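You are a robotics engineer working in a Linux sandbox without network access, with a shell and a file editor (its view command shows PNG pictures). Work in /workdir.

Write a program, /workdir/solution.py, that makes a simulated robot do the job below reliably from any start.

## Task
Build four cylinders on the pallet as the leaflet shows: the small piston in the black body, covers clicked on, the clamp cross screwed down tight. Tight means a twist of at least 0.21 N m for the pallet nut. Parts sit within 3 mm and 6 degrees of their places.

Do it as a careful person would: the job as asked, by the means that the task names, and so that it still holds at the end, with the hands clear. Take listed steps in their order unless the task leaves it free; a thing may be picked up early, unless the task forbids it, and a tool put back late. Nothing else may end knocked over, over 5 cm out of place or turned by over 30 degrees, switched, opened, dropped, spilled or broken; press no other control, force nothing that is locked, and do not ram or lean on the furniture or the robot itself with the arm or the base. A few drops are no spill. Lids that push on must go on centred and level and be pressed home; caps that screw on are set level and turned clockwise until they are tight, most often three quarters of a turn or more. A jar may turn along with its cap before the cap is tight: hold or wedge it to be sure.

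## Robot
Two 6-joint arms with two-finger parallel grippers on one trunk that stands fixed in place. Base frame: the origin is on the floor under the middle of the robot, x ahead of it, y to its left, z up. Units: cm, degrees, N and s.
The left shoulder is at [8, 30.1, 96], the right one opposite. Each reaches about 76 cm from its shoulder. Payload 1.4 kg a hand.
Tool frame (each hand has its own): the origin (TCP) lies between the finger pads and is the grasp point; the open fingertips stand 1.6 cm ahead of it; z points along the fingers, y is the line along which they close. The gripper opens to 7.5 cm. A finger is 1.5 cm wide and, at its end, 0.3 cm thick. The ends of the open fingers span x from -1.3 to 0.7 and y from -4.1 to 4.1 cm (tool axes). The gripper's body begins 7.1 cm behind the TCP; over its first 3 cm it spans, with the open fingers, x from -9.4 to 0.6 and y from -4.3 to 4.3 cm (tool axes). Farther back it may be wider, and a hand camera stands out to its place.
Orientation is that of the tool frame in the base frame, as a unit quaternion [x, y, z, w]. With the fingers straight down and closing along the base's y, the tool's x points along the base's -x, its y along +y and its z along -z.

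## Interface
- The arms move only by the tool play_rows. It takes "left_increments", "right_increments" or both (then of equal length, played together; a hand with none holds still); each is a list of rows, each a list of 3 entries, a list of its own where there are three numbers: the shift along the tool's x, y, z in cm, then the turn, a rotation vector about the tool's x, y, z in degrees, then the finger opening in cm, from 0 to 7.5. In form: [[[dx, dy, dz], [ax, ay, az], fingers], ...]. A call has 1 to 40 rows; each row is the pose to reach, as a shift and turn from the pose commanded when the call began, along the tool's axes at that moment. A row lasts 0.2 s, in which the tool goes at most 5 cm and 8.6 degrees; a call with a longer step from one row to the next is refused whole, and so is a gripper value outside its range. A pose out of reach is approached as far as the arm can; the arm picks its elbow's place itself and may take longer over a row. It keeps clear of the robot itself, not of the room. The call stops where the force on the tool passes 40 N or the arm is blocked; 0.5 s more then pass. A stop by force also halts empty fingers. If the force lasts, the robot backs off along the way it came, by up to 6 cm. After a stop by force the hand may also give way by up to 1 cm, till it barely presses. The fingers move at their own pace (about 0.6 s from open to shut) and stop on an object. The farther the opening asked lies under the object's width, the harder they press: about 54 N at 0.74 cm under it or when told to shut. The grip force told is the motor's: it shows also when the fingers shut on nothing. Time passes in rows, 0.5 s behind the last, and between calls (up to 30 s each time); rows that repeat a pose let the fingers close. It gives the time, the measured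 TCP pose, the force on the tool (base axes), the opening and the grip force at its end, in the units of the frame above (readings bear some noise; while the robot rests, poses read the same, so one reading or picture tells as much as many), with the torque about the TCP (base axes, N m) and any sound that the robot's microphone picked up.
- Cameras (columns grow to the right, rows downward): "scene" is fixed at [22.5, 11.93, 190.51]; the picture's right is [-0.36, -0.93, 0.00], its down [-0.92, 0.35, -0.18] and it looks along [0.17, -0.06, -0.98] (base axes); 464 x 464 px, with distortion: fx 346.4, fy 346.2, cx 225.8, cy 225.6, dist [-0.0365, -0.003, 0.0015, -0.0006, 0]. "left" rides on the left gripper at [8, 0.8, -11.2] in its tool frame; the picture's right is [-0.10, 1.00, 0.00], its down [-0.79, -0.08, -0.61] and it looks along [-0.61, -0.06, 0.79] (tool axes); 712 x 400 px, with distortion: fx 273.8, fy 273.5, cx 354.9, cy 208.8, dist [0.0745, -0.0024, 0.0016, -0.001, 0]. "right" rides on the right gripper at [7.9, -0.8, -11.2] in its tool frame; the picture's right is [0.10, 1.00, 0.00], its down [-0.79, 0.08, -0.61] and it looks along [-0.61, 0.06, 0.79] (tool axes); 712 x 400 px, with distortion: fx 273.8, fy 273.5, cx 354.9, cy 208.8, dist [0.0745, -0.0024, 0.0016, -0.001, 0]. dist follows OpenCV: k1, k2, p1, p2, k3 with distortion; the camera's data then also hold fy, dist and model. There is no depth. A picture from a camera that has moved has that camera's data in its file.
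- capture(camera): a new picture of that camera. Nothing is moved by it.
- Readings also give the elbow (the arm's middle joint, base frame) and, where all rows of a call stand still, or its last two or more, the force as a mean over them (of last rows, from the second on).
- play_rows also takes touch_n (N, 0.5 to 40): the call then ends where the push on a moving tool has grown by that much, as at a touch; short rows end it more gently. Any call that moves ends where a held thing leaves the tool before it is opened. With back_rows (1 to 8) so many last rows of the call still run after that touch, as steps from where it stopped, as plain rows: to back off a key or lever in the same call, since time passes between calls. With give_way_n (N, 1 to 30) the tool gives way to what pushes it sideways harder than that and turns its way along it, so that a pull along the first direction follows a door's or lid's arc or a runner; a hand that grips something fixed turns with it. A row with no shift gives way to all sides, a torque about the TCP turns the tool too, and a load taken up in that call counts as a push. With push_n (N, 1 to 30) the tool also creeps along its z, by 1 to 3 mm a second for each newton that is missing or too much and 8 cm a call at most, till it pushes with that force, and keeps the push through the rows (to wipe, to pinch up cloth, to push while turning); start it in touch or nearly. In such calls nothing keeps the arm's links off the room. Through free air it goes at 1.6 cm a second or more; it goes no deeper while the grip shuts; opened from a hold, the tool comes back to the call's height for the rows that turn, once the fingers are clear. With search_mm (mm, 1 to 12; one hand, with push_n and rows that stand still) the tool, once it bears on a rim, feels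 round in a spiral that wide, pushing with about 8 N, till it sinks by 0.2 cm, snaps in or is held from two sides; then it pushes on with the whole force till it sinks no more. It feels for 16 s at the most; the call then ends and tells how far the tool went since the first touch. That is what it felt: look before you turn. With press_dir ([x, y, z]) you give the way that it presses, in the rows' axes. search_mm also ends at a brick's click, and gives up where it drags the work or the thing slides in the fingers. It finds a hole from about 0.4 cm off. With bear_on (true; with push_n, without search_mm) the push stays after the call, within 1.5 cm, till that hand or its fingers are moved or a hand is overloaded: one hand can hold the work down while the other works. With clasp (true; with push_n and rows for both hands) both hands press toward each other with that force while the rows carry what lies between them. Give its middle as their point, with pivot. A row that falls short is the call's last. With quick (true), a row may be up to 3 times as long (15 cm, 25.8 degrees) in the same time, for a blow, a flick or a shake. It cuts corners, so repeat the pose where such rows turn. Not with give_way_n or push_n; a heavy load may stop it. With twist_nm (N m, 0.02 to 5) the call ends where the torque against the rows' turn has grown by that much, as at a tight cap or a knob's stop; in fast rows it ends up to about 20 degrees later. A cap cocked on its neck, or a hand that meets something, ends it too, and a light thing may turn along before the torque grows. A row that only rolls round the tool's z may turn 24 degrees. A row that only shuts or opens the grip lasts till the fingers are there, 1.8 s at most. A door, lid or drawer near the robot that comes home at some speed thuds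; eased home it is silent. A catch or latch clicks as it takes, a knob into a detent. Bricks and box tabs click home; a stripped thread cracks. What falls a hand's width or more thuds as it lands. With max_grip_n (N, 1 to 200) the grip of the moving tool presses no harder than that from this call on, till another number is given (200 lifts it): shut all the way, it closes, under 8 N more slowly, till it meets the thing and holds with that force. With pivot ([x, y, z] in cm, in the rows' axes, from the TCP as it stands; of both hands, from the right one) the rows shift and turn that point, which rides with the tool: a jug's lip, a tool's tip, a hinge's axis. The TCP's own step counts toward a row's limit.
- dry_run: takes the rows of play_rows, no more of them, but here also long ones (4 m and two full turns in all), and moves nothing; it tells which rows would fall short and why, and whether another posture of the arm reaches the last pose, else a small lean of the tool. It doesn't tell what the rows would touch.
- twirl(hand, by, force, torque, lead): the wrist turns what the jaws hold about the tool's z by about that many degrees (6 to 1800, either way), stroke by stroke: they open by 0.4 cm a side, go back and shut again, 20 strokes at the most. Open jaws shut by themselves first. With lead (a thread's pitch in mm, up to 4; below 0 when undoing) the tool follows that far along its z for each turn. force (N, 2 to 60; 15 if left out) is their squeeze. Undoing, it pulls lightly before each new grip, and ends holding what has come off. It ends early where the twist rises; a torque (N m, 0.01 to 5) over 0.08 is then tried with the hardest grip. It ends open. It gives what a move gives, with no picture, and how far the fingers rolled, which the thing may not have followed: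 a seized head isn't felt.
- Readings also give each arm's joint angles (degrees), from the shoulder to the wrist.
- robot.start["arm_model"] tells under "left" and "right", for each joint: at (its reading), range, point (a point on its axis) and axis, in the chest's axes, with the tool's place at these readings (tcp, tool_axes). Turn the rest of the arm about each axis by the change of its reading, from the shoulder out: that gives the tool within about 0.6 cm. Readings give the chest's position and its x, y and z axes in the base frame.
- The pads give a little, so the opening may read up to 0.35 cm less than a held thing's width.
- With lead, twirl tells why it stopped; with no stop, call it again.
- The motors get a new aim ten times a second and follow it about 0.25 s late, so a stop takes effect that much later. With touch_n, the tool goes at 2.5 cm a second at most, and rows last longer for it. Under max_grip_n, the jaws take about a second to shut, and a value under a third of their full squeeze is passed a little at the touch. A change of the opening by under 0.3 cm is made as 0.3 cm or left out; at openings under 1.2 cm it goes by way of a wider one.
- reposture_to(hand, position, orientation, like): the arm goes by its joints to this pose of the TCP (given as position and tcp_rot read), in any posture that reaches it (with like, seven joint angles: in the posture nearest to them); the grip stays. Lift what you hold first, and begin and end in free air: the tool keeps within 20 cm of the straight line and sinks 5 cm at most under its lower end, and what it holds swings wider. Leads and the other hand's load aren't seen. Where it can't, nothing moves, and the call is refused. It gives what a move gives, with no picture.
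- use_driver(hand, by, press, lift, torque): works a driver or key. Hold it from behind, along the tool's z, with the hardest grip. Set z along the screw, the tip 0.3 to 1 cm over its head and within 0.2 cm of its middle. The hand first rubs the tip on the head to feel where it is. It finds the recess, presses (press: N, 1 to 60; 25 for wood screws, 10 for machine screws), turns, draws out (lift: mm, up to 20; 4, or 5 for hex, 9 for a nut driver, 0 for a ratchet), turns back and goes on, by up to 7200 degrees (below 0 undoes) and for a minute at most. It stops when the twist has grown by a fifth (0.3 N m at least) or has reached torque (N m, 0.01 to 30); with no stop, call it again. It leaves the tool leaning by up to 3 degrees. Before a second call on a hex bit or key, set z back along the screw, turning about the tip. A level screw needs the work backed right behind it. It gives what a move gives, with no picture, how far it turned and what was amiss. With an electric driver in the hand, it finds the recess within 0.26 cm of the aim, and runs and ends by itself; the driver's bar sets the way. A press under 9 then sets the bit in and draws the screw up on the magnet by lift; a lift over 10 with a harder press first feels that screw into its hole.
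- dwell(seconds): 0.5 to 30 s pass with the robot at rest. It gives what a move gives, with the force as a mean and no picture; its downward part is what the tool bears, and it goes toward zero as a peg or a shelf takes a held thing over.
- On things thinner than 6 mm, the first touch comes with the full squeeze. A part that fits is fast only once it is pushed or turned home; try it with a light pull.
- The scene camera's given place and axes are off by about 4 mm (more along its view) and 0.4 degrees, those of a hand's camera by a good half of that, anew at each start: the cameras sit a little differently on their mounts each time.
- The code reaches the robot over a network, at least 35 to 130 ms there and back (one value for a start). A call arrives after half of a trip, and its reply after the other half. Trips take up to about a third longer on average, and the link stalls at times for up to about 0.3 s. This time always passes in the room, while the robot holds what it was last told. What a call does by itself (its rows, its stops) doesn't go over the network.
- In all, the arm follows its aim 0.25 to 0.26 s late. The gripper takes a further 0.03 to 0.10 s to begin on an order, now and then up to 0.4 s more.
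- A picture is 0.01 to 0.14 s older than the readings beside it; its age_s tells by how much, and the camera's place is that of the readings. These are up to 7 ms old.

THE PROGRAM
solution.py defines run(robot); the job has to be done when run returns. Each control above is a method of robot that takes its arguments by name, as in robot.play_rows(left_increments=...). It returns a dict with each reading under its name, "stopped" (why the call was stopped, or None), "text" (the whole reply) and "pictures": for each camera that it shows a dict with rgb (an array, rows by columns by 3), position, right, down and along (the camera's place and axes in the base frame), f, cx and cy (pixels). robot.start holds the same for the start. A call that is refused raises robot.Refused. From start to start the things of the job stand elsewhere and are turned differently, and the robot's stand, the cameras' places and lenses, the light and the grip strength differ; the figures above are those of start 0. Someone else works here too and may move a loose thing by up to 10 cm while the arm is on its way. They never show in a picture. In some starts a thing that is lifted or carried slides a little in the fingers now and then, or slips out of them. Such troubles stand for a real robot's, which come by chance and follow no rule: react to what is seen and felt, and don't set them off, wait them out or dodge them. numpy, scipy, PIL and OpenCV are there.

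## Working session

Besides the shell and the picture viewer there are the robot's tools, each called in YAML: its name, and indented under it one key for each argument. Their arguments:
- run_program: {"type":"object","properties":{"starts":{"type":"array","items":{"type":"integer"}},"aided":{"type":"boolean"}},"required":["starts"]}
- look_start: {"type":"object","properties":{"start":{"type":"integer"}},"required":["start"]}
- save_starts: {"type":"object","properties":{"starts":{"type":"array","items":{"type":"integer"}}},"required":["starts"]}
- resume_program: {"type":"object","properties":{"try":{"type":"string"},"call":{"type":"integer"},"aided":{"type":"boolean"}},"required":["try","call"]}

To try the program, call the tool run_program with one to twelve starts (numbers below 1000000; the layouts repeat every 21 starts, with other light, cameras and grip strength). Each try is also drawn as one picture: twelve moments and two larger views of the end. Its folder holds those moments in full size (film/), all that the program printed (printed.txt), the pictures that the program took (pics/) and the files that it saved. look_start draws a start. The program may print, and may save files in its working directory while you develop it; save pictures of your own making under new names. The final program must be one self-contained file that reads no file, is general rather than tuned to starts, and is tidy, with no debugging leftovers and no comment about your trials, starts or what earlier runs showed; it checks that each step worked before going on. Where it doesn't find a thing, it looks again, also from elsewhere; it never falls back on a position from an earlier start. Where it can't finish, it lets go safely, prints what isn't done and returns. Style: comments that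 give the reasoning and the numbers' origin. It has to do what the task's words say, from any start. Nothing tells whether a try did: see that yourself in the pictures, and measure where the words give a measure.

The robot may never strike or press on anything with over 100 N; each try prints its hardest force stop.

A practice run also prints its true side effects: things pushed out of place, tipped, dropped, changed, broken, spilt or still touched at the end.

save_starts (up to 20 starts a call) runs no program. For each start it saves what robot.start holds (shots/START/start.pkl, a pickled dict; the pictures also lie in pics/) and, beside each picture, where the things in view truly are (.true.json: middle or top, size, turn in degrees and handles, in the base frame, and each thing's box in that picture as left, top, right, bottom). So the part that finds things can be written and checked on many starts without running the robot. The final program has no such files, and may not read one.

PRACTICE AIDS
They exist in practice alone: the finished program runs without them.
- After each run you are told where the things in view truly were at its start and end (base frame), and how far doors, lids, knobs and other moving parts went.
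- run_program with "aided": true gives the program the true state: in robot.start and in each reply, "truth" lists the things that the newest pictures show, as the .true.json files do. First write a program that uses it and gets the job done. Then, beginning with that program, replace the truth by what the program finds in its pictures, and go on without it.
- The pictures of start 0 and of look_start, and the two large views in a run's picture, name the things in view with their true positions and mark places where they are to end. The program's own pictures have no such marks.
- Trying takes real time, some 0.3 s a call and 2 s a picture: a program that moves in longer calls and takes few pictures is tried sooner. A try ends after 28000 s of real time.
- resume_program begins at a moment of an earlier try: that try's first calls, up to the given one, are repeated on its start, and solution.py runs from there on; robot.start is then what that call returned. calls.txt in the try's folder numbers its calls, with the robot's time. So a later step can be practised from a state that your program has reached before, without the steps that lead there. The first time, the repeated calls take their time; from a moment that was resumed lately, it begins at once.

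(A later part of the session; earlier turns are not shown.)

View /workdir/tmp/s0.png

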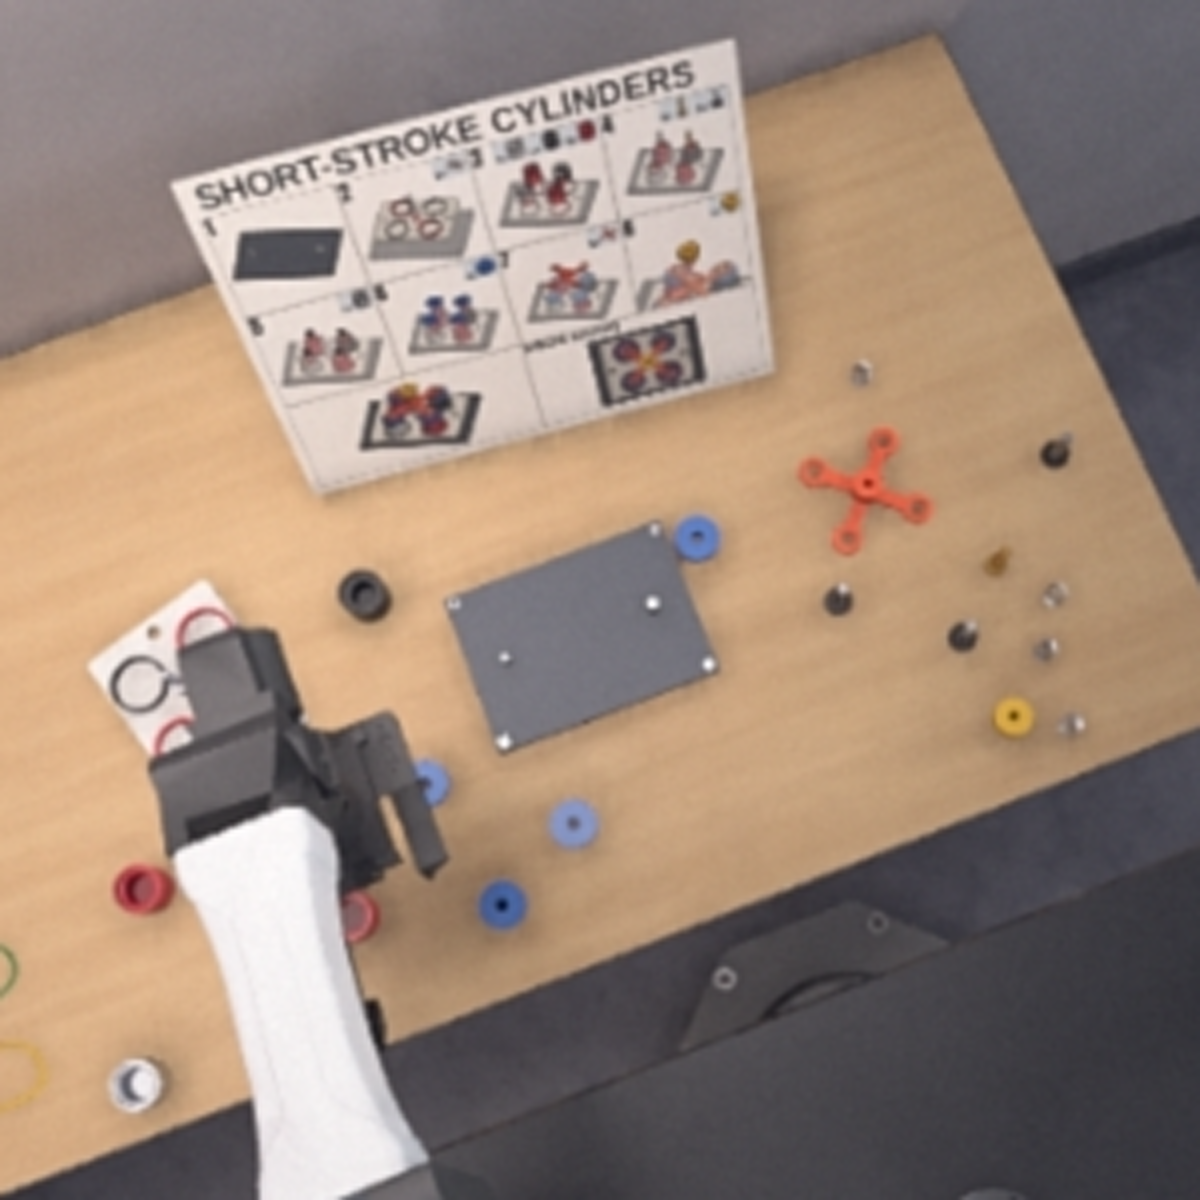

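View /workdir/tmp/sc0.png

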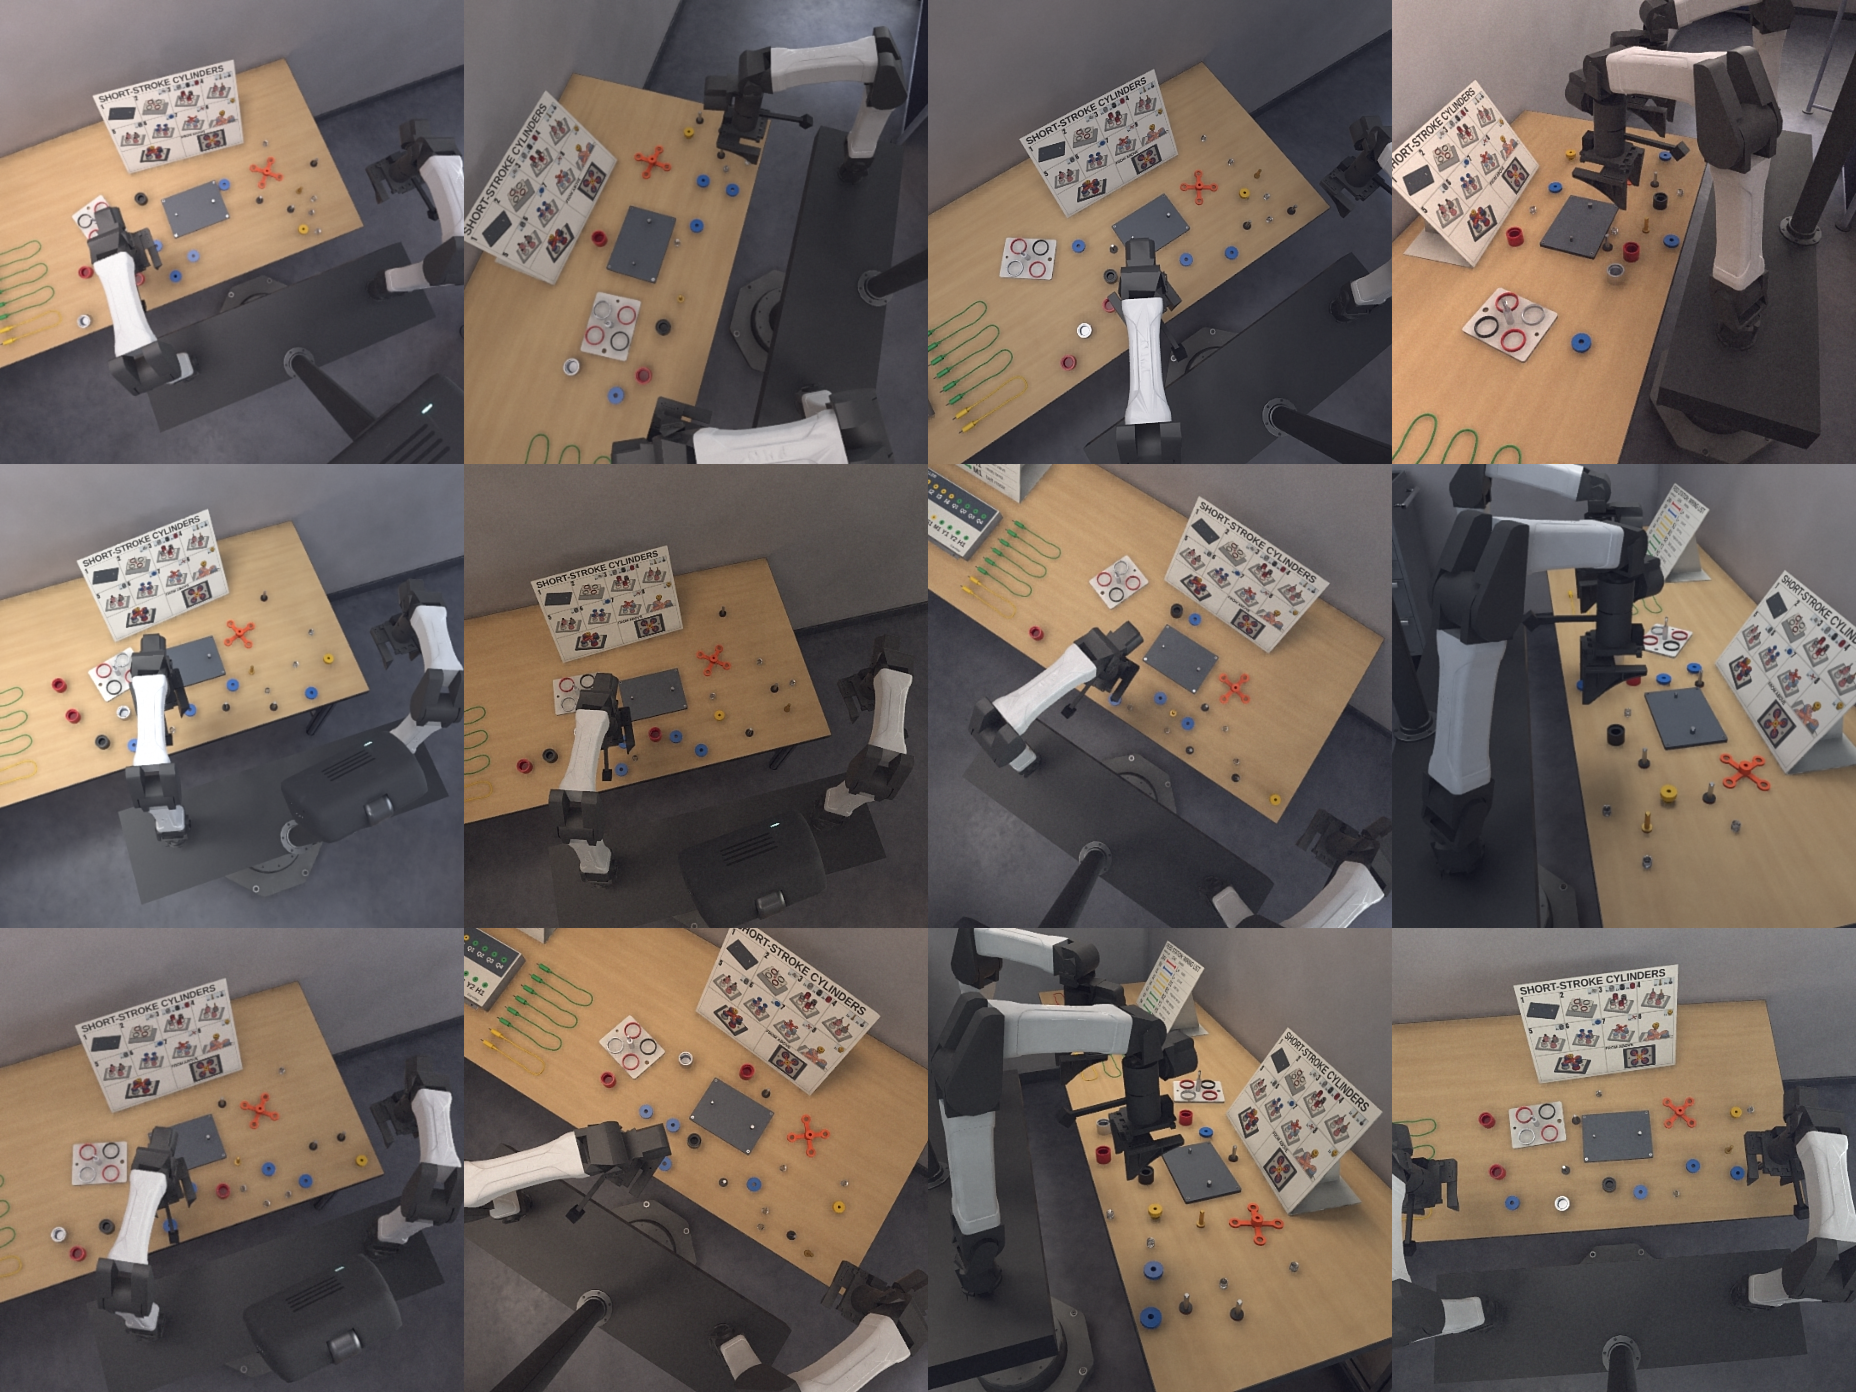

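View /workdir/tmp/sc1.png

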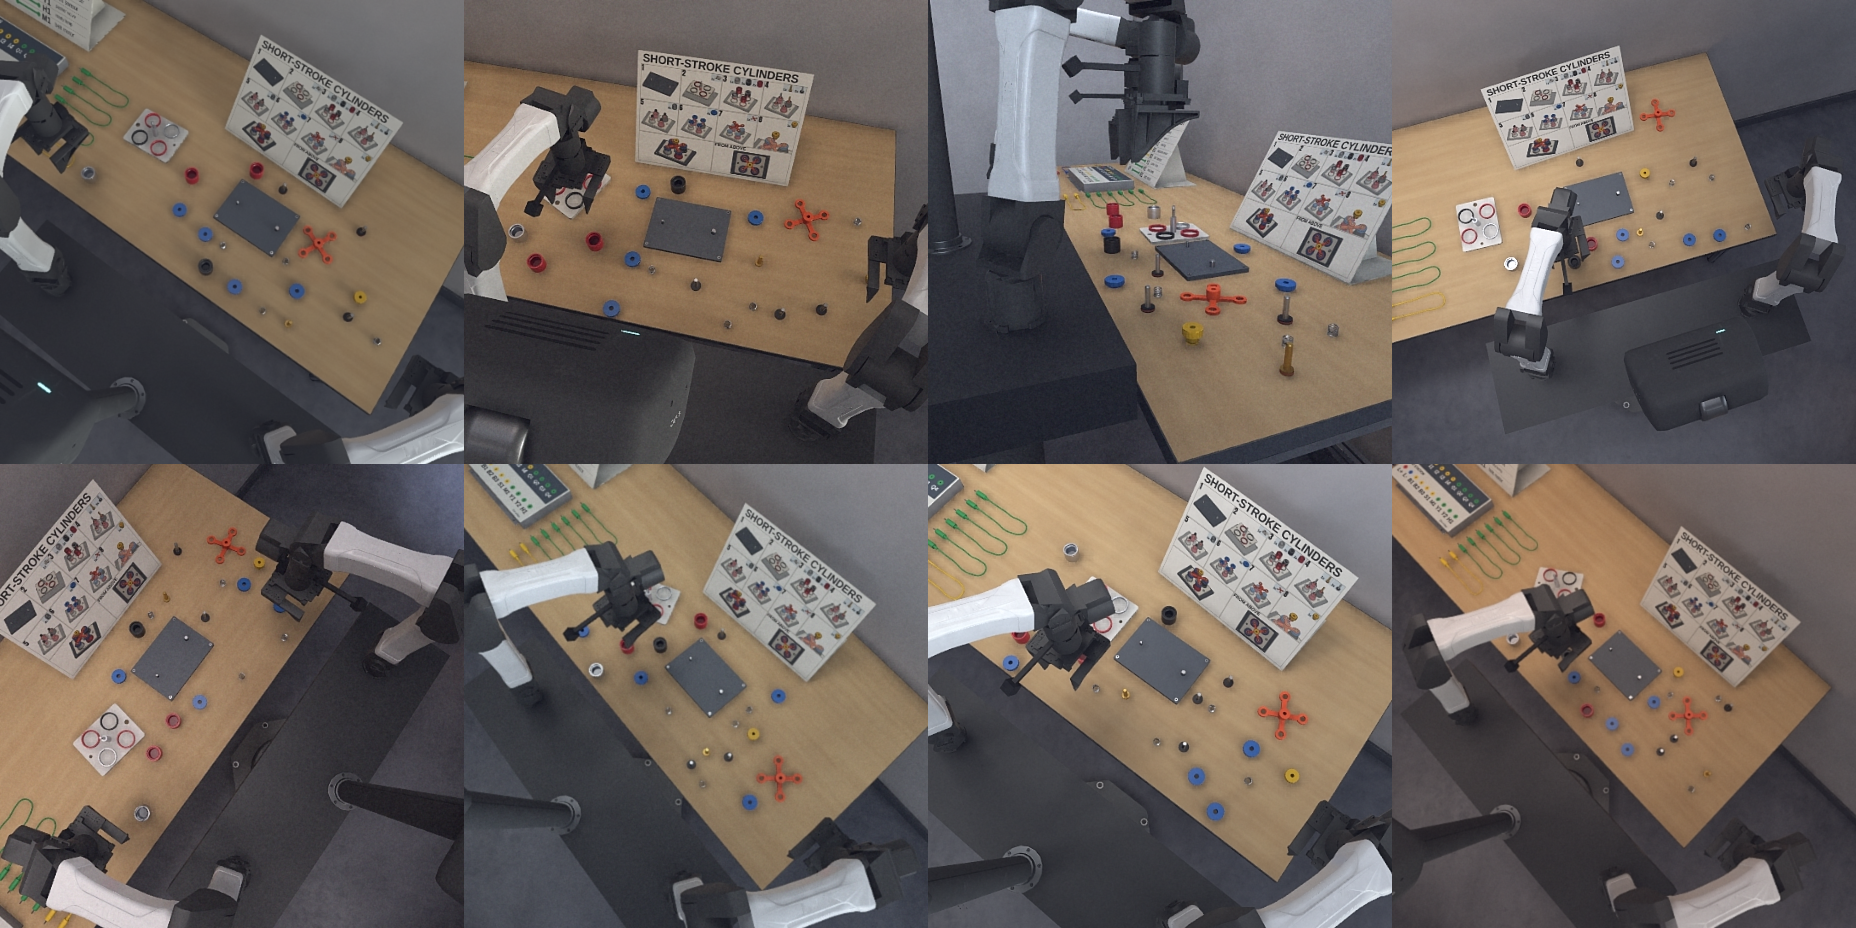

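```bash
cd /workdir; python3 -c "
import json,glob,pickle
import numpy as np
for i in range(20):
    d={}
    for c in ['scene','left','right']:
        for t in json.load(open(f'shots/{i}/pics/000_{c}.true.json'))['things']:
            d[(t['name'],tuple(t['centre']))]=t
    s=pickle.load(open(f'shots/{i}/start.pkl','rb'))
    p=s['pictures']
    print(i,len(d),'cam',p['scene']['position'],p['scene']['f'],p['left']['f'],p['left']['rgb'].shape,p['scene']['rgb'].shape,s['left_position'],s['right_position'],s['chest position'])
    names={}
    for (n,c),t in d.items(): names.setdefault(n,[]).append((c[0],c[1]) if n not in('cylinder pallet','clamp cross') else (c[0],c[1],c[2],t['yaw']))
    if i<4:
        for n,v in names.items(): print('    ',n,v)
    else: print('    ',{n:(v if len(v)==1 else len(v)) for n,v in names.items()})
"; python3 -c "
import json,glob
S={}
for f in glob.glob('/workdir/shots/*/pics/*.true.json'):
    for t in json.load(open(f))['things']:
        S.setdefault(t['name'],[]).append(t)
import numpy as np
for n,v in S.items():
    c=np.array([t['centre'] for t in v]); print(n,c.min(0),c.max(0),set(tuple(t['size']) for t in v), set(k for t in v for k in t))
"
```

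```text
0 16 cam [ 22.5   11.93 190.51] 346.4 273.8 (400, 712, 3) (464, 464, 3) [34.36, 31.02, 97.68] [29.62, -40.36, 97.47] [-0.02, -0.01, 95.99]
     cylinder pallet [(58.7, 44.2, 78.0, 17.0)]
     cylinder body [(35.8, 37.7), (61.1, 28.0), (29.3, 57.8), (44.1, 53.0)]
     large piston [(51.9, -32.7), (46.4, -9.7), (39.6, -18.5)]
     return spring [(36.0, -24.6), (64.9, -19.4), (40.2, -27.4), (29.2, -23.9)]
     small piston [(44.5, -23.7)]
     clamp cross [(54.8, -15.8, 75.1, -177.0)]
     cylinder cover [(44.1, 28.6), (55.9, -0.4)]
1 16 cam [ 33.43  30.91 180.66] 392.8 273.8 (400, 712, 3) (464, 464, 3) [28.6, 42.65, 97.5] [32.15, -22.89, 97.71] [0.0, -0.0, 96.0]
     cylinder pallet [(56.9, 26.0, 78.0, 94.0)]
     cylinder body [(44.6, 35.3), (43.4, 22.6), (62.5, 38.6), (68.3, 4.4)]
     large piston [(42.3, -32.3), (52.2, -42.8), (44.3, -41.1)]
     return spring [(33.7, -32.3), (46.9, -0.9), (39.6, -27.8), (38.2, -35.4)]
     small piston [(41.3, 14.1)]
     clamp cross [(62.0, -24.1, 75.1, -141.0)]
     cylinder cover [(49.8, 41.8), (43.0, -7.4)]
2 16 cam [ 24.16  17.51 189.44] 389.9 273.8 (400, 712, 3) (464, 464, 3) [30.82, 12.59, 100.14] [25.64, -46.83, 97.43] [0.03, -0.02, 96.01]
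     cylinder pallet [(69.1, 33.3, 78.0, -127.0)]
     cylinder body [(43.2, 20.2), (50.1, 15.5), (41.0, 29.8), (36.2, 38.0)]
     large piston [(57.0, 10.3), (40.2, -28.3), (36.3, -43.2)]
     return spring [(37.9, -35.3), (44.4, -39.7), (60.7, -37.6), (72.9, -35.6)]
     small piston [(52.0, -41.9)]
     clamp cross [(59.3, -23.6, 75.1, 100.0)]
     cylinder cover [(42.0, -6.1), (63.8, 18.7)]
3 16 cam [ 12.45  73.26 148.53] 414.0 273.8 (400, 712, 3) (464, 464, 3) [30.75, 12.76, 97.72] [29.7, -15.19, 97.69] [-0.02, 0.0, 96.0]
     cylinder pallet [(49.6, 34.1, 78.0, -9.0)]
     cylinder body [(60.1, 12.2), (29.0, -12.3), (32.6, 15.9), (31.2, 8.2)]
     large piston [(47.1, -28.7), (32.6, -20.7), (37.5, 7.3)]
     return spring [(61.0, 0.8), (41.4, -28.2), (37.4, 1.8), (24.8, -18.7)]
     small piston [(30.1, -1.4)]
     clamp cross [(44.5, -17.7, 75.1, -113.0)]
     cylinder cover [(22.9, 1.0), (33.7, 34.1)]
4 16 cam [ -5.17  20.7  217.62] 482.1 273.8 (400, 712, 3) (464, 464, 3) [31.87, 23.4, 103.09] [29.43, -41.37, 97.52] [-0.0, -0.0, 96.0]
     {'cylinder pallet': [(60.0, 34.8, 78.0, 105.0)], 'cylinder body': 4, 'large piston': 3, 'return spring': 4, 'small piston': [(47.6, -6.1)], 'clamp cross': [(61.6, -6.7, 75.1, -115.0)], 'cylinder cover': 2}
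5 16 cam [  0.33   8.26 218.15] 476.8 273.8 (400, 712, 3) (464, 464, 3) [33.99, 20.41, 97.6] [27.09, -44.9, 102.11] [0.0, 0.02, 96.01]
     {'cylinder pallet': [(62.8, 30.2, 78.0, -93.0)], 'cylinder body': 4, 'large piston': 3, 'return spring': 4, 'small piston': [(41.5, -33.7)], 'clamp cross': [(63.8, -15.3, 75.1, 96.0)], 'cylinder cover': 2}
6 16 cam [ 27.18   2.38 193.26] 383.1 273.8 (400, 712, 3) (464, 464, 3) [32.52, 22.41, 97.67] [28.74, -42.29, 97.46] [0.01, -0.01, 96.0]
     {'cylinder pallet': [(67.1, 43.3, 78.0, 161.0)], 'cylinder body': 4, 'large piston': 3, 'return spring': 4, 'small piston': [(40.7, 4.3)], 'clamp cross': [(58.0, -7.4, 75.1, 124.0)], 'cylinder cover': 2}
7 16 cam [ 20.66 -71.65 143.03] 455.1 273.8 (400, 712, 3) (464, 464, 3) [30.45, 25.01, 97.71] [26.62, -6.42, 97.73] [0.0, -0.0, 96.0]
     {'cylinder pallet': [(56.6, 42.2, 78.0, -127.0)], 'cylinder body': 4, 'large piston': 3, 'return spring': 4, 'small piston': [(35.7, -22.1)], 'clamp cross': [(58.6, -12.2, 75.1, 164.0)], 'cylinder cover': 2}
8 16 cam [  2.86  11.65 218.38] 515.3 273.8 (400, 712, 3) (464, 464, 3) [29.54, 15.65, 97.71] [28.18, -43.24, 97.35] [-0.01, 0.0, 95.99]
     {'cylinder pallet': [(54.5, 32.6, 78.0, -105.0)], 'cylinder body': 4, 'large piston': 3, 'return spring': 4, 'small piston': [(41.9, -5.6)], 'clamp cross': [(55.1, -17.1, 75.1, 95.0)], 'cylinder cover': 2}
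9 16 cam [ 28.1   -6.57 187.63] 403.0 273.8 (400, 712, 3) (464, 464, 3) [25.45, 9.7, 102.59] [27.03, -45.51, 97.74] [-0.01, 0.01, 95.98]
     {'cylinder pallet': [(58.7, 32.4, 78.0, -105.0)], 'cylinder body': 4, 'large piston': 3, 'return spring': 4, 'small piston': [(34.8, -40.8)], 'clamp cross': [(63.3, -24.6, 75.1, 173.0)], 'cylinder cover': 2}
10 16 cam [ 20.27 -80.83 148.52] 440.2 273.8 (400, 712, 3) (464, 464, 3) [25.91, 9.21, 101.2] [33.44, -20.77, 97.69] [0.0, -0.01, 95.99]
     {'cylinder pallet': [(70.5, 33.0, 78.0, -17.0)], 'cylinder body': 4, 'large piston': 3, 'return spring': 4, 'small piston': [(50.3, -20.0)], 'clamp cross': [(62.3, -23.4, 75.1, -63.0)], 'cylinder cover': 2}
11 16 cam [ 18.37  -0.59 183.92] 392.0 273.8 (400, 712, 3) (464, 464, 3) [30.52, 38.16, 97.32] [31.24, -35.87, 97.6] [0.0, -0.01, 96.01]
     {'cylinder pallet': [(56.7, 20.2, 78.0, -85.0)], 'cylinder body': 4, 'large piston': 3, 'return spring': 4, 'small piston': [(44.9, -34.9)], 'clamp cross': [(57.6, -22.0, 75.1, 88.0)], 'cylinder cover': 2}
12 16 cam [ 12.69 -14.32 188.86] 434.7 273.8 (400, 712, 3) (464, 464, 3) [26.5, 45.5, 100.33] [25.51, -46.71, 102.53] [0.0, 0.0, 96.0]
     {'cylinder pallet': [(55.6, 41.3, 78.0, 94.0)], 'cylinder body': 4, 'large piston': 3, 'return spring': 4, 'small piston': [(31.8, -21.3)], 'clamp cross': [(54.6, -16.2, 75.1, 21.0)], 'cylinder cover': 2}
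13 16 cam [ -2.54  -9.32 181.98] 465.7 273.8 (400, 712, 3) (464, 464, 3) [36.29, 24.24, 97.67] [29.14, -41.22, 97.42] [-0.0, 0.0, 96.0]
     {'cylinder pallet': [(52.6, 34.4, 78.0, 154.0)], 'cylinder body': 4, 'large piston': 3, 'return spring': 4, 'small piston': [(41.0, -17.1)], 'clamp cross': [(55.5, -27.5, 75.1, -107.0)], 'cylinder cover': 2}
14 16 cam [  6.48 -78.46 110.72] 441.0 273.8 (400, 712, 3) (464, 464, 3) [30.15, 14.45, 97.73] [25.25, -9.97, 102.06] [-0.01, -0.01, 95.99]
     {'cylinder pallet': [(48.0, 26.4, 78.0, 177.0)], 'cylinder body': 4, 'large piston': 3, 'return spring': 4, 'small piston': [(39.9, -35.6)], 'clamp cross': [(40.5, -12.2, 75.1, -163.0)], 'cylinder cover': 2}
15 16 cam [  5.43   9.58 217.33] 466.1 273.8 (400, 712, 3) (464, 464, 3) [29.63, 15.39, 97.7] [26.42, -46.03, 97.56] [-0.01, 0.01, 96.02]
     {'cylinder pallet': [(54.1, 40.7, 78.0, -2.0)], 'cylinder body': 4, 'large piston': 3, 'return spring': 4, 'small piston': [(37.3, -7.8)], 'clamp cross': [(75.5, -25.6, 75.1, -52.0)], 'cylinder cover': 2}
16 16 cam [ 22.54  10.6  184.28] 404.4 273.8 (400, 712, 3) (464, 464, 3) [29.96, 39.89, 97.47] [27.98, -27.81, 97.7] [0.02, 0.01, 95.99]
     {'cylinder pallet': [(51.7, 25.1, 78.0, -99.0)], 'cylinder body': 4, 'large piston': 3, 'return spring': 4, 'small piston': [(63.6, -16.0)], 'clamp cross': [(59.6, -39.6, 75.1, 148.0)], 'cylinder cover': 2}
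17 16 cam [ 17.58 -20.88 186.13] 408.9 273.8 (400, 712, 3) (464, 464, 3) [31.82, 23.15, 97.65] [28.1, -43.33, 97.43] [-0.02, 0.01, 96.0]
     {'cylinder pallet': [(50.0, 37.1, 78.0, 118.0)], 'cylinder body': 4, 'large piston': 3, 'return spring': 4, 'small piston': [(32.4, -9.7)], 'clamp cross': [(42.6, -27.7, 75.1, 94.0)], 'cylinder cover': 2}
18 16 cam [ 16.42 -17.92 184.47] 466.6 273.8 (400, 712, 3) (464, 464, 3) [29.38, 15.73, 97.7] [28.75, -42.45, 97.34] [-0.01, 0.02, 95.99]
     {'cylinder pallet': [(53.3, 28.3, 78.0, 91.0)], 'cylinder body': 4, 'large piston': 3, 'return spring': 4, 'small piston': [(38.6, 8.4)], 'clamp cross': [(57.8, -25.1, 75.1, -19.0)], 'cylinder cover': 2}
19 16 cam [ 22.37 -14.92 190.02] 374.8 273.8 (400, 712, 3) (464, 464, 3) [33.22, 21.05, 97.64] [27.68, -43.81, 97.42] [-0.01, -0.0, 96.0]
     {'cylinder pallet': [(54.6, 48.5, 78.0, -55.0)], 'cylinder body': 4, 'large piston': 3, 'return spring': 4, 'small piston': [(45.2, -30.0)], 'clamp cross': [(54.1, -13.8, 75.1, 92.0)], 'cylinder cover': 2}
cylinder pallet [48.  20.2 78. ] [70.5 48.5 78. ] {(15.8, 12.4, 8.1)} {'box', 'foot_top_z', 'size', 'centre', 'yaw', 'tilt', 'name'}
cylinder body [ 23.6 -12.3  75.6] [69.6 57.8 75.6] {(4.0, 4.0, 3.2)} {'box', 'foot_top_z', 'size', 'centre', 'yaw', 'tilt', 'name'}
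large piston [ 27.  -43.2  76.3] [80.3 18.9 76.3] {(2.5, 2.5, 4.6)} {'box', 'foot_top_z', 'size', 'centre', 'yaw', 'tilt', 'name'}
return spring [ 24.3 -47.9  74.8] [72.9 23.5 74.8] {(1.6, 1.6, 1.6)} {'box', 'foot_top_z', 'size', 'centre', 'yaw', 'tilt', 'name'}
small piston [ 30.1 -41.9  76.3] [63.6 14.1 76.3] {(1.9, 1.9, 4.6)} {'box', 'foot_top_z', 'size', 'centre', 'yaw', 'tilt', 'name'}
clamp cross [ 40.5 -39.6  75.1] [75.5 -6.7 75.1] {(9.4, 9.4, 2.2)} {'box', 'foot_top_z', 'size', 'centre', 'yaw', 'tilt', 'name'}
cylinder cover [ 22.2 -29.1  74.7] [63.8 45.9 74.7] {(4.0, 4.0, 1.4)} {'box', 'foot_top_z', 'size', 'centre', 'yaw', 'tilt', 'name'}
```

look_start:
  start: 11

```text
t: 0.0
left_position: [30.52, 38.16, 97.32]
left_tcp_rot: [-0.001, 1.0, 0.005, -0.003]
left_contact_force: [-0.3, -0.3, -0.1]
left_wrist_torque: [0.0, -0.01, -0.01]
left_gripper_width: 7.51
left_grasp_force: 0.1
left_joint angles: [-15.4, 6.3, 0.0, 99.6, 74.3, 90.7, -15.3]
left_elbow: [10.7, 31.3, 122.2]
right_position: [31.24, -35.87, 97.6]
right_tcp_rot: [-0.004, 1.0, 0.002, 0.005]
right_contact_force: [-0.2, 1.2, -0.7]
right_wrist_torque: [0.03, -0.01, 0.0]
right_gripper_width: 7.51
right_grasp_force: 0.1
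right_joint angles: [-11.3, 6.0, 0.0, 99.0, 74.4, 89.7, -11.7]
right_elbow: [10.7, -30.9, 122.29]
chest position: [0.0, -0.01, 96.01]
chest axes: [[1.0, -0.0004, 0.0], [0.0004, 1.0, 0.0], [0.0, 0.0, 1.0]]
pictures: runs/002_start11/pics/000_scene.png, runs/002_start11/pics/000_right.png, runs/002_start11/pics/000_left.png
```

View /workdir/runs/002_start11/pics/000_scene.png

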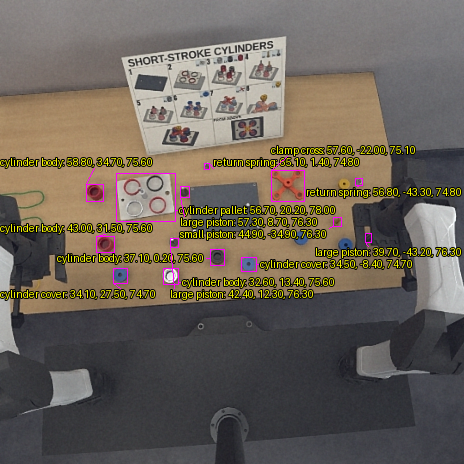

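View /workdir/shots/11/pics/000_left.png

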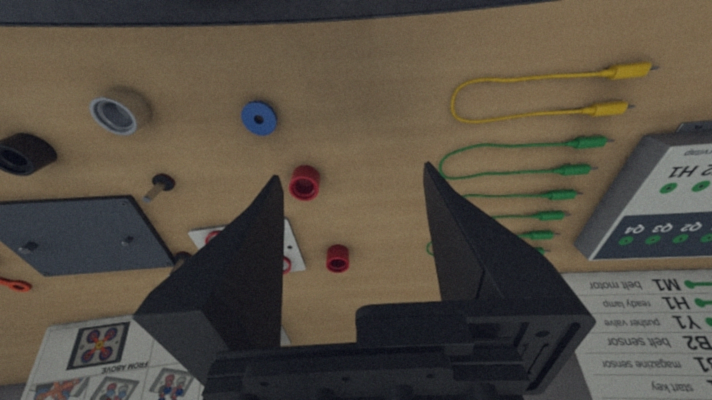

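```bash
cd /workdir; python3 -c "
import pickle,cv2,numpy as np
ims=[]
for i in [3,5,7,12,14,15]:
    s=pickle.load(open(f'shots/{i}/start.pkl','rb'))
    ims.append(np.hstack([s['pictures']['left']['rgb'],s['pictures']['right']['rgb']]))
    print(i,s['pictures']['left']['cx'],s['pictures']['left']['dist'],s['pictures']['scene']['dist'])
cv2.imwrite('tmp/h.png',np.vstack(ims[:4])[:,:,::-1])
"
```

```text
3 354.9 [ 0.0745 -0.0024  0.0016 -0.001   0.    ] [-0.0365 -0.003   0.0015 -0.0006  0.    ]
5 354.9 [ 0.0745 -0.0024  0.0016 -0.001   0.    ] [-0.0365 -0.003   0.0015 -0.0006  0.    ]
7 354.9 [ 0.0745 -0.0024  0.0016 -0.001   0.    ] [-0.0365 -0.003   0.0015 -0.0006  0.    ]
12 354.9 [ 0.0745 -0.0024  0.0016 -0.001   0.    ] [-0.0365 -0.003   0.0015 -0.0006  0.    ]
14 354.9 [ 0.0745 -0.0024  0.0016 -0.001   0.    ] [-0.0365 -0.003   0.0015 -0.0006  0.    ]
15 354.9 [ 0.0745 -0.0024  0.0016 -0.001   0.    ] [-0.0365 -0.003   0.0015 -0.0006  0.    ]
```

View /workdir/tmp/h.png

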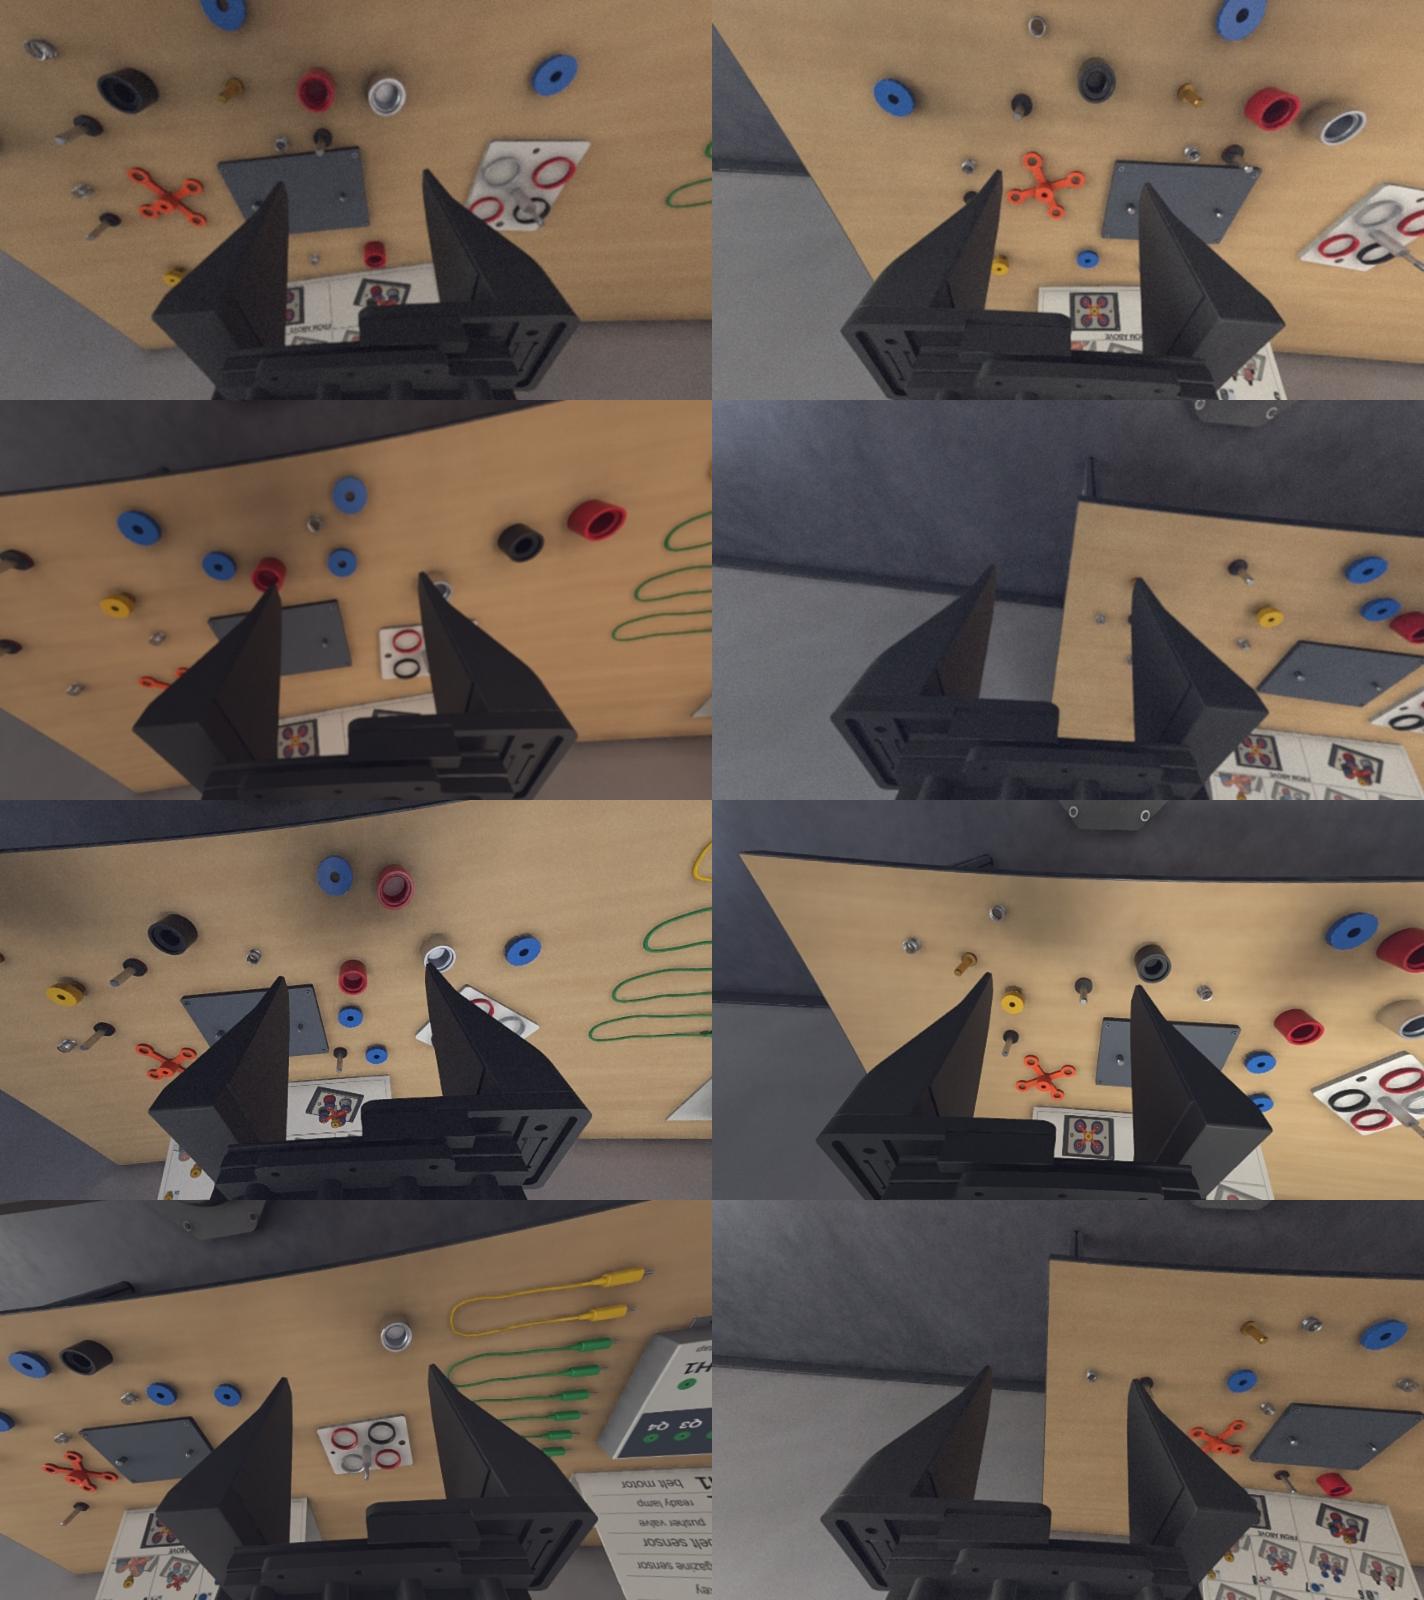

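save_starts:
  starts: [20,21,22,23,24,25,26,27,28,29,30,31,32,33,34,35,36,37,38,39]

```text
shots/20: start.pkl, pics/000_scene.true.json, pics/000_right.true.json, pics/000_left.true.json
shots/21: start.pkl, pics/000_scene.true.json, pics/000_right.true.json, pics/000_left.true.json
shots/22: start.pkl, pics/000_scene.true.json, pics/000_right.true.json, pics/000_left.true.json
shots/23: start.pkl, pics/000_scene.true.json, pics/000_right.true.json, pics/000_left.true.json
shots/24: start.pkl, pics/000_scene.true.json, pics/000_right.true.json, pics/000_left.true.json
shots/25: start.pkl, pics/000_scene.true.json, pics/000_right.true.json, pics/000_left.true.json
shots/26: start.pkl, pics/000_scene.true.json, pics/000_right.true.json, pics/000_left.true.json
shots/27: start.pkl, pics/000_scene.true.json, pics/000_right.true.json, pics/000_left.true.json
shots/28: start.pkl, pics/000_scene.true.json, pics/000_right.true.json, pics/000_left.true.json
shots/29: start.pkl, pics/000_scene.true.json, pics/000_right.true.json, pics/000_left.true.json
shots/30: start.pkl, pics/000_scene.true.json, pics/000_right.true.json, pics/000_left.true.json
shots/31: start.pkl, pics/000_scene.true.json, pics/000_right.true.json, pics/000_left.true.json
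shots/32: start.pkl, pics/000_scene.true.json, pics/000_right.true.json, pics/000_left.true.json
shots/33: start.pkl, pics/000_scene.true.json, pics/000_right.true.json, pics/000_left.true.json
shots/34: start.pkl, pics/000_scene.true.json, pics/000_right.true.json, pics/000_left.true.json
shots/35: start.pkl, pics/000_scene.true.json, pics/000_right.true.json, pics/000_left.true.json
shots/36: start.pkl, pics/000_scene.true.json, pics/000_right.true.json, pics/000_left.true.json
shots/37: start.pkl, pics/000_scene.true.json, pics/000_right.true.json, pics/000_left.true.json
shots/38: start.pkl, pics/000_scene.true.json, pics/000_right.true.json, pics/000_left.true.json
shots/39: start.pkl, pics/000_scene.true.json, pics/000_right.true.json, pics/000_left.true.json
```

```bash
cd /workdir; cat > tmp/a1.py <<'E'
import json,glob,pickle,cv2
import numpy as np
from scipy.spatial.transform import Rotation as Rot
for i in list(range(21))+[21,22,23]:
    try: T=json.load(open(f'shots/{i}/pics/000_scene.true.json'))['things']
    except: continue
    out=[]
    for t in T:
        c=np.array(t['centre']); d=min(np.hypot(c[0]-6,c[1]-30),np.hypot(c[0]-6,c[1]+30))
        out.append((round(d,1),t['name'].split()[-1],c[0],c[1]))
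    out.sort(reverse=True)
    print(i,[(float(a),b,float(c),float(d)) for a,b,c,d in out[:4]], 'min',out[-1][0])
E
python3 tmp/a1.py
```

```text
0 [(59.8, 'spring', 64.9, -19.4), (58.0, 'cover', 55.9, -0.4), (55.1, 'body', 61.1, 28.0), (54.6, 'pallet', 58.7, 44.2)] min 24.0
1 [(67.4, 'body', 68.3, 4.4), (57.2, 'body', 62.5, 38.6), (56.3, 'cross', 62.0, -24.1), (51.1, 'pallet', 56.9, 26.0)] min 27.8
2 [(67.1, 'spring', 72.9, -35.6), (63.2, 'pallet', 69.1, 33.3), (58.9, 'cover', 63.8, 18.7), (55.2, 'spring', 60.7, -37.6)] min 31.2
3 [(62.3, 'spring', 61.0, 0.8), (57.0, 'body', 60.1, 12.2), (43.8, 'pallet', 49.6, 34.1), (42.2, 'spring', 37.4, 1.8)] min 21.9
4 [(66.8, 'piston', 71.9, -19.0), (60.5, 'body', 61.7, 53.5), (60.3, 'cross', 61.6, -6.7), (54.2, 'pallet', 60.0, 34.8)] min 30.4
5 [(74.6, 'piston', 80.3, -23.0), (59.6, 'cross', 63.8, -15.3), (56.8, 'pallet', 62.8, 30.2), (53.5, 'spring', 59.5, -30.0)] min 30.1
6 [(63.5, 'body', 68.9, 21.6), (62.5, 'pallet', 67.1, 43.3), (56.7, 'cross', 58.0, -7.4), (49.6, 'piston', 47.6, -2.9)] min 29.2
7 [(55.5, 'cross', 58.6, -12.2), (54.6, 'piston', 59.5, 18.9), (52.0, 'pallet', 56.6, 42.2), (45.8, 'spring', 51.5, -24.9)] min 25.1
8 [(59.4, 'piston', 60.8, -7.1), (59.3, 'spring', 65.3, -27.9), (50.8, 'cross', 55.1, -17.1), (48.6, 'pallet', 54.5, 32.6)] min 26.3
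9 [(70.3, 'body', 69.6, 0.0), (65.2, 'piston', 67.4, -8.0), (58.7, 'body', 63.2, 16.7), (57.6, 'cross', 63.3, -24.6)] min 28.4
10 [(67.5, 'piston', 67.0, -1.0), (64.6, 'pallet', 70.5, 33.0), (58.3, 'spring', 63.9, -36.5), (56.7, 'cross', 62.3, -23.4)] min 30.5
11 [(65.7, 'spring', 65.1, 1.4), (55.5, 'piston', 57.3, 8.7), (53.0, 'body', 58.8, 34.7), (52.5, 'spring', 56.8, -43.3)] min 28.2
12 [(63.9, 'piston', 62.7, 0.5), (60.4, 'body', 62.9, 9.8), (59.1, 'piston', 64.8, -24.3), (50.9, 'pallet', 55.6, 41.3)] min 27.2
13 [(56.8, 'body', 58.0, 7.1), (52.4, 'spring', 57.4, -40.3), (49.6, 'cross', 55.5, -27.5), (49.4, 'cover', 52.9, -14.4)] min 21.9
14 [(56.8, 'cover', 58.6, 8.6), (46.7, 'spring', 52.7, -29.8), (45.2, 'body', 48.8, 44.5), (42.6, 'piston', 48.1, -23.6)] min 25.5
15 [(69.6, 'cross', 75.5, -25.6), (64.8, 'piston', 65.6, 4.5), (49.3, 'piston', 55.3, -31.6), (49.3, 'pallet', 54.1, 40.7)] min 26.1
16 [(64.1, 'piston', 70.1, -29.7), (64.0, 'body', 64.3, -3.6), (61.6, 'spring', 64.1, -9.4), (59.3, 'piston', 63.6, -16.0)] min 23.9
17 [(55.3, 'piston', 58.8, 13.6), (51.6, 'body', 56.8, 20.9), (48.3, 'spring', 49.3, -8.5), (44.6, 'pallet', 50.0, 37.1)] min 17.7
18 [(58.6, 'body', 62.0, 12.6), (57.1, 'body', 61.1, 44.9), (54.6, 'piston', 56.7, -9.8), (52.0, 'cross', 57.8, -25.1)] min 30.0
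19 [(60.5, 'spring', 65.0, -16.6), (59.8, 'piston', 65.1, -20.8), (54.6, 'spring', 54.7, -5.3), (52.0, 'pallet', 54.6, 48.5)] min 28.1
20 [(55.9, 'cover', 60.7, 18.6), (55.7, 'pallet', 60.3, 42.5), (55.6, 'piston', 57.7, -9.5), (53.0, 'body', 58.8, 25.9)] min 31.2
21 [(59.8, 'spring', 64.9, -19.4), (58.0, 'cover', 55.9, -0.4), (55.1, 'body', 61.1, 28.0), (54.6, 'pallet', 58.7, 44.2)] min 24.0
22 [(67.4, 'body', 68.3, 4.4), (57.2, 'body', 62.5, 38.6), (56.3, 'cross', 62.0, -24.1), (51.1, 'pallet', 56.9, 26.0)] min 27.8
23 [(67.1, 'spring', 72.9, -35.6), (63.2, 'pallet', 69.1, 33.3), (58.9, 'cover', 63.8, 18.7), (55.2, 'spring', 60.7, -37.6)] min 31.2
```

```bash
cd /workdir; cat > dev.py <<'E'
import json,glob,pickle,cv2
import numpy as np
from scipy.spatial.transform import Rotation as Rot
def load(i): return pickle.load(open(f'/workdir/shots/{i}/start.pkl','rb'))
def truth(i): return json.load(open(f'/workdir/shots/{i}/pics/000_scene.true.json'))['things']
def KD(p): return np.array([[p['f'],0,p['cx']],[0,p['fy'],p['cy']],[0,0,1.]]),np.array(p['dist'],float)
def camR(p): return np.array([p['right'],p['down'],p['along']],float).T
def proj(p,X):
    K,D=KD(p); Xc=(np.atleast_2d(X)-np.array(p['position']))@camR(p)
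    return cv2.projectPoints(Xc.astype(float),np.zeros(3),np.zeros(3),K,D)[0][:,0]
def ray(p,uv):
    K,D=KD(p); n=cv2.undistortPoints(np.array(uv,float).reshape(-1,1,2),K,D)[:,0]
    return np.c_[n,np.ones(len(n))]@camR(p).T
def onz(p,uv,z):
    d=ray(p,uv); o=np.array(p['position']); return o+d*((z-o[2])/d[:,2])[:,None]
def topview(p,z=74,x0=15,x1=100,y0=-60,y1=75,s=6):
    xs=np.arange(x1,x0,-1/s); ys=np.arange(y1,y0,-1/s)
    X,Y=np.meshgrid(xs,ys,indexing='ij')
    uv=proj(p,np.c_[X.ravel(),Y.ravel(),np.full(X.size,z)]).reshape(*X.shape,2).astype(np.float32)
    return cv2.remap(p['rgb'],uv[...,0],uv[...,1],cv2.INTER_CUBIC)
E
python3 - <<'E'
from dev import *
ims=[]
for i in range(21):
    s=load(i); im=topview(s['pictures']['scene'],s=4).copy()
    for y in (30,-30):
        for r in (49,60,70):
            cv2.circle(im,(int((75-y)*4),int((100-6)*4)),r*4,(255,255,255),1)
    cv2.putText(im,str(i),(5,25),0,0.9,(255,255,0),2)
    ims.append(im)
for k in range(2):
    l=ims[k*12:k*12+12]
    cv2.imwrite(f'tmp/top{k}.png',np.vstack([np.hstack(l[r*3:r*3+3]) for r in range(len(l)//3)])[:,:,::-1])
E
```

```text
(no output)
```

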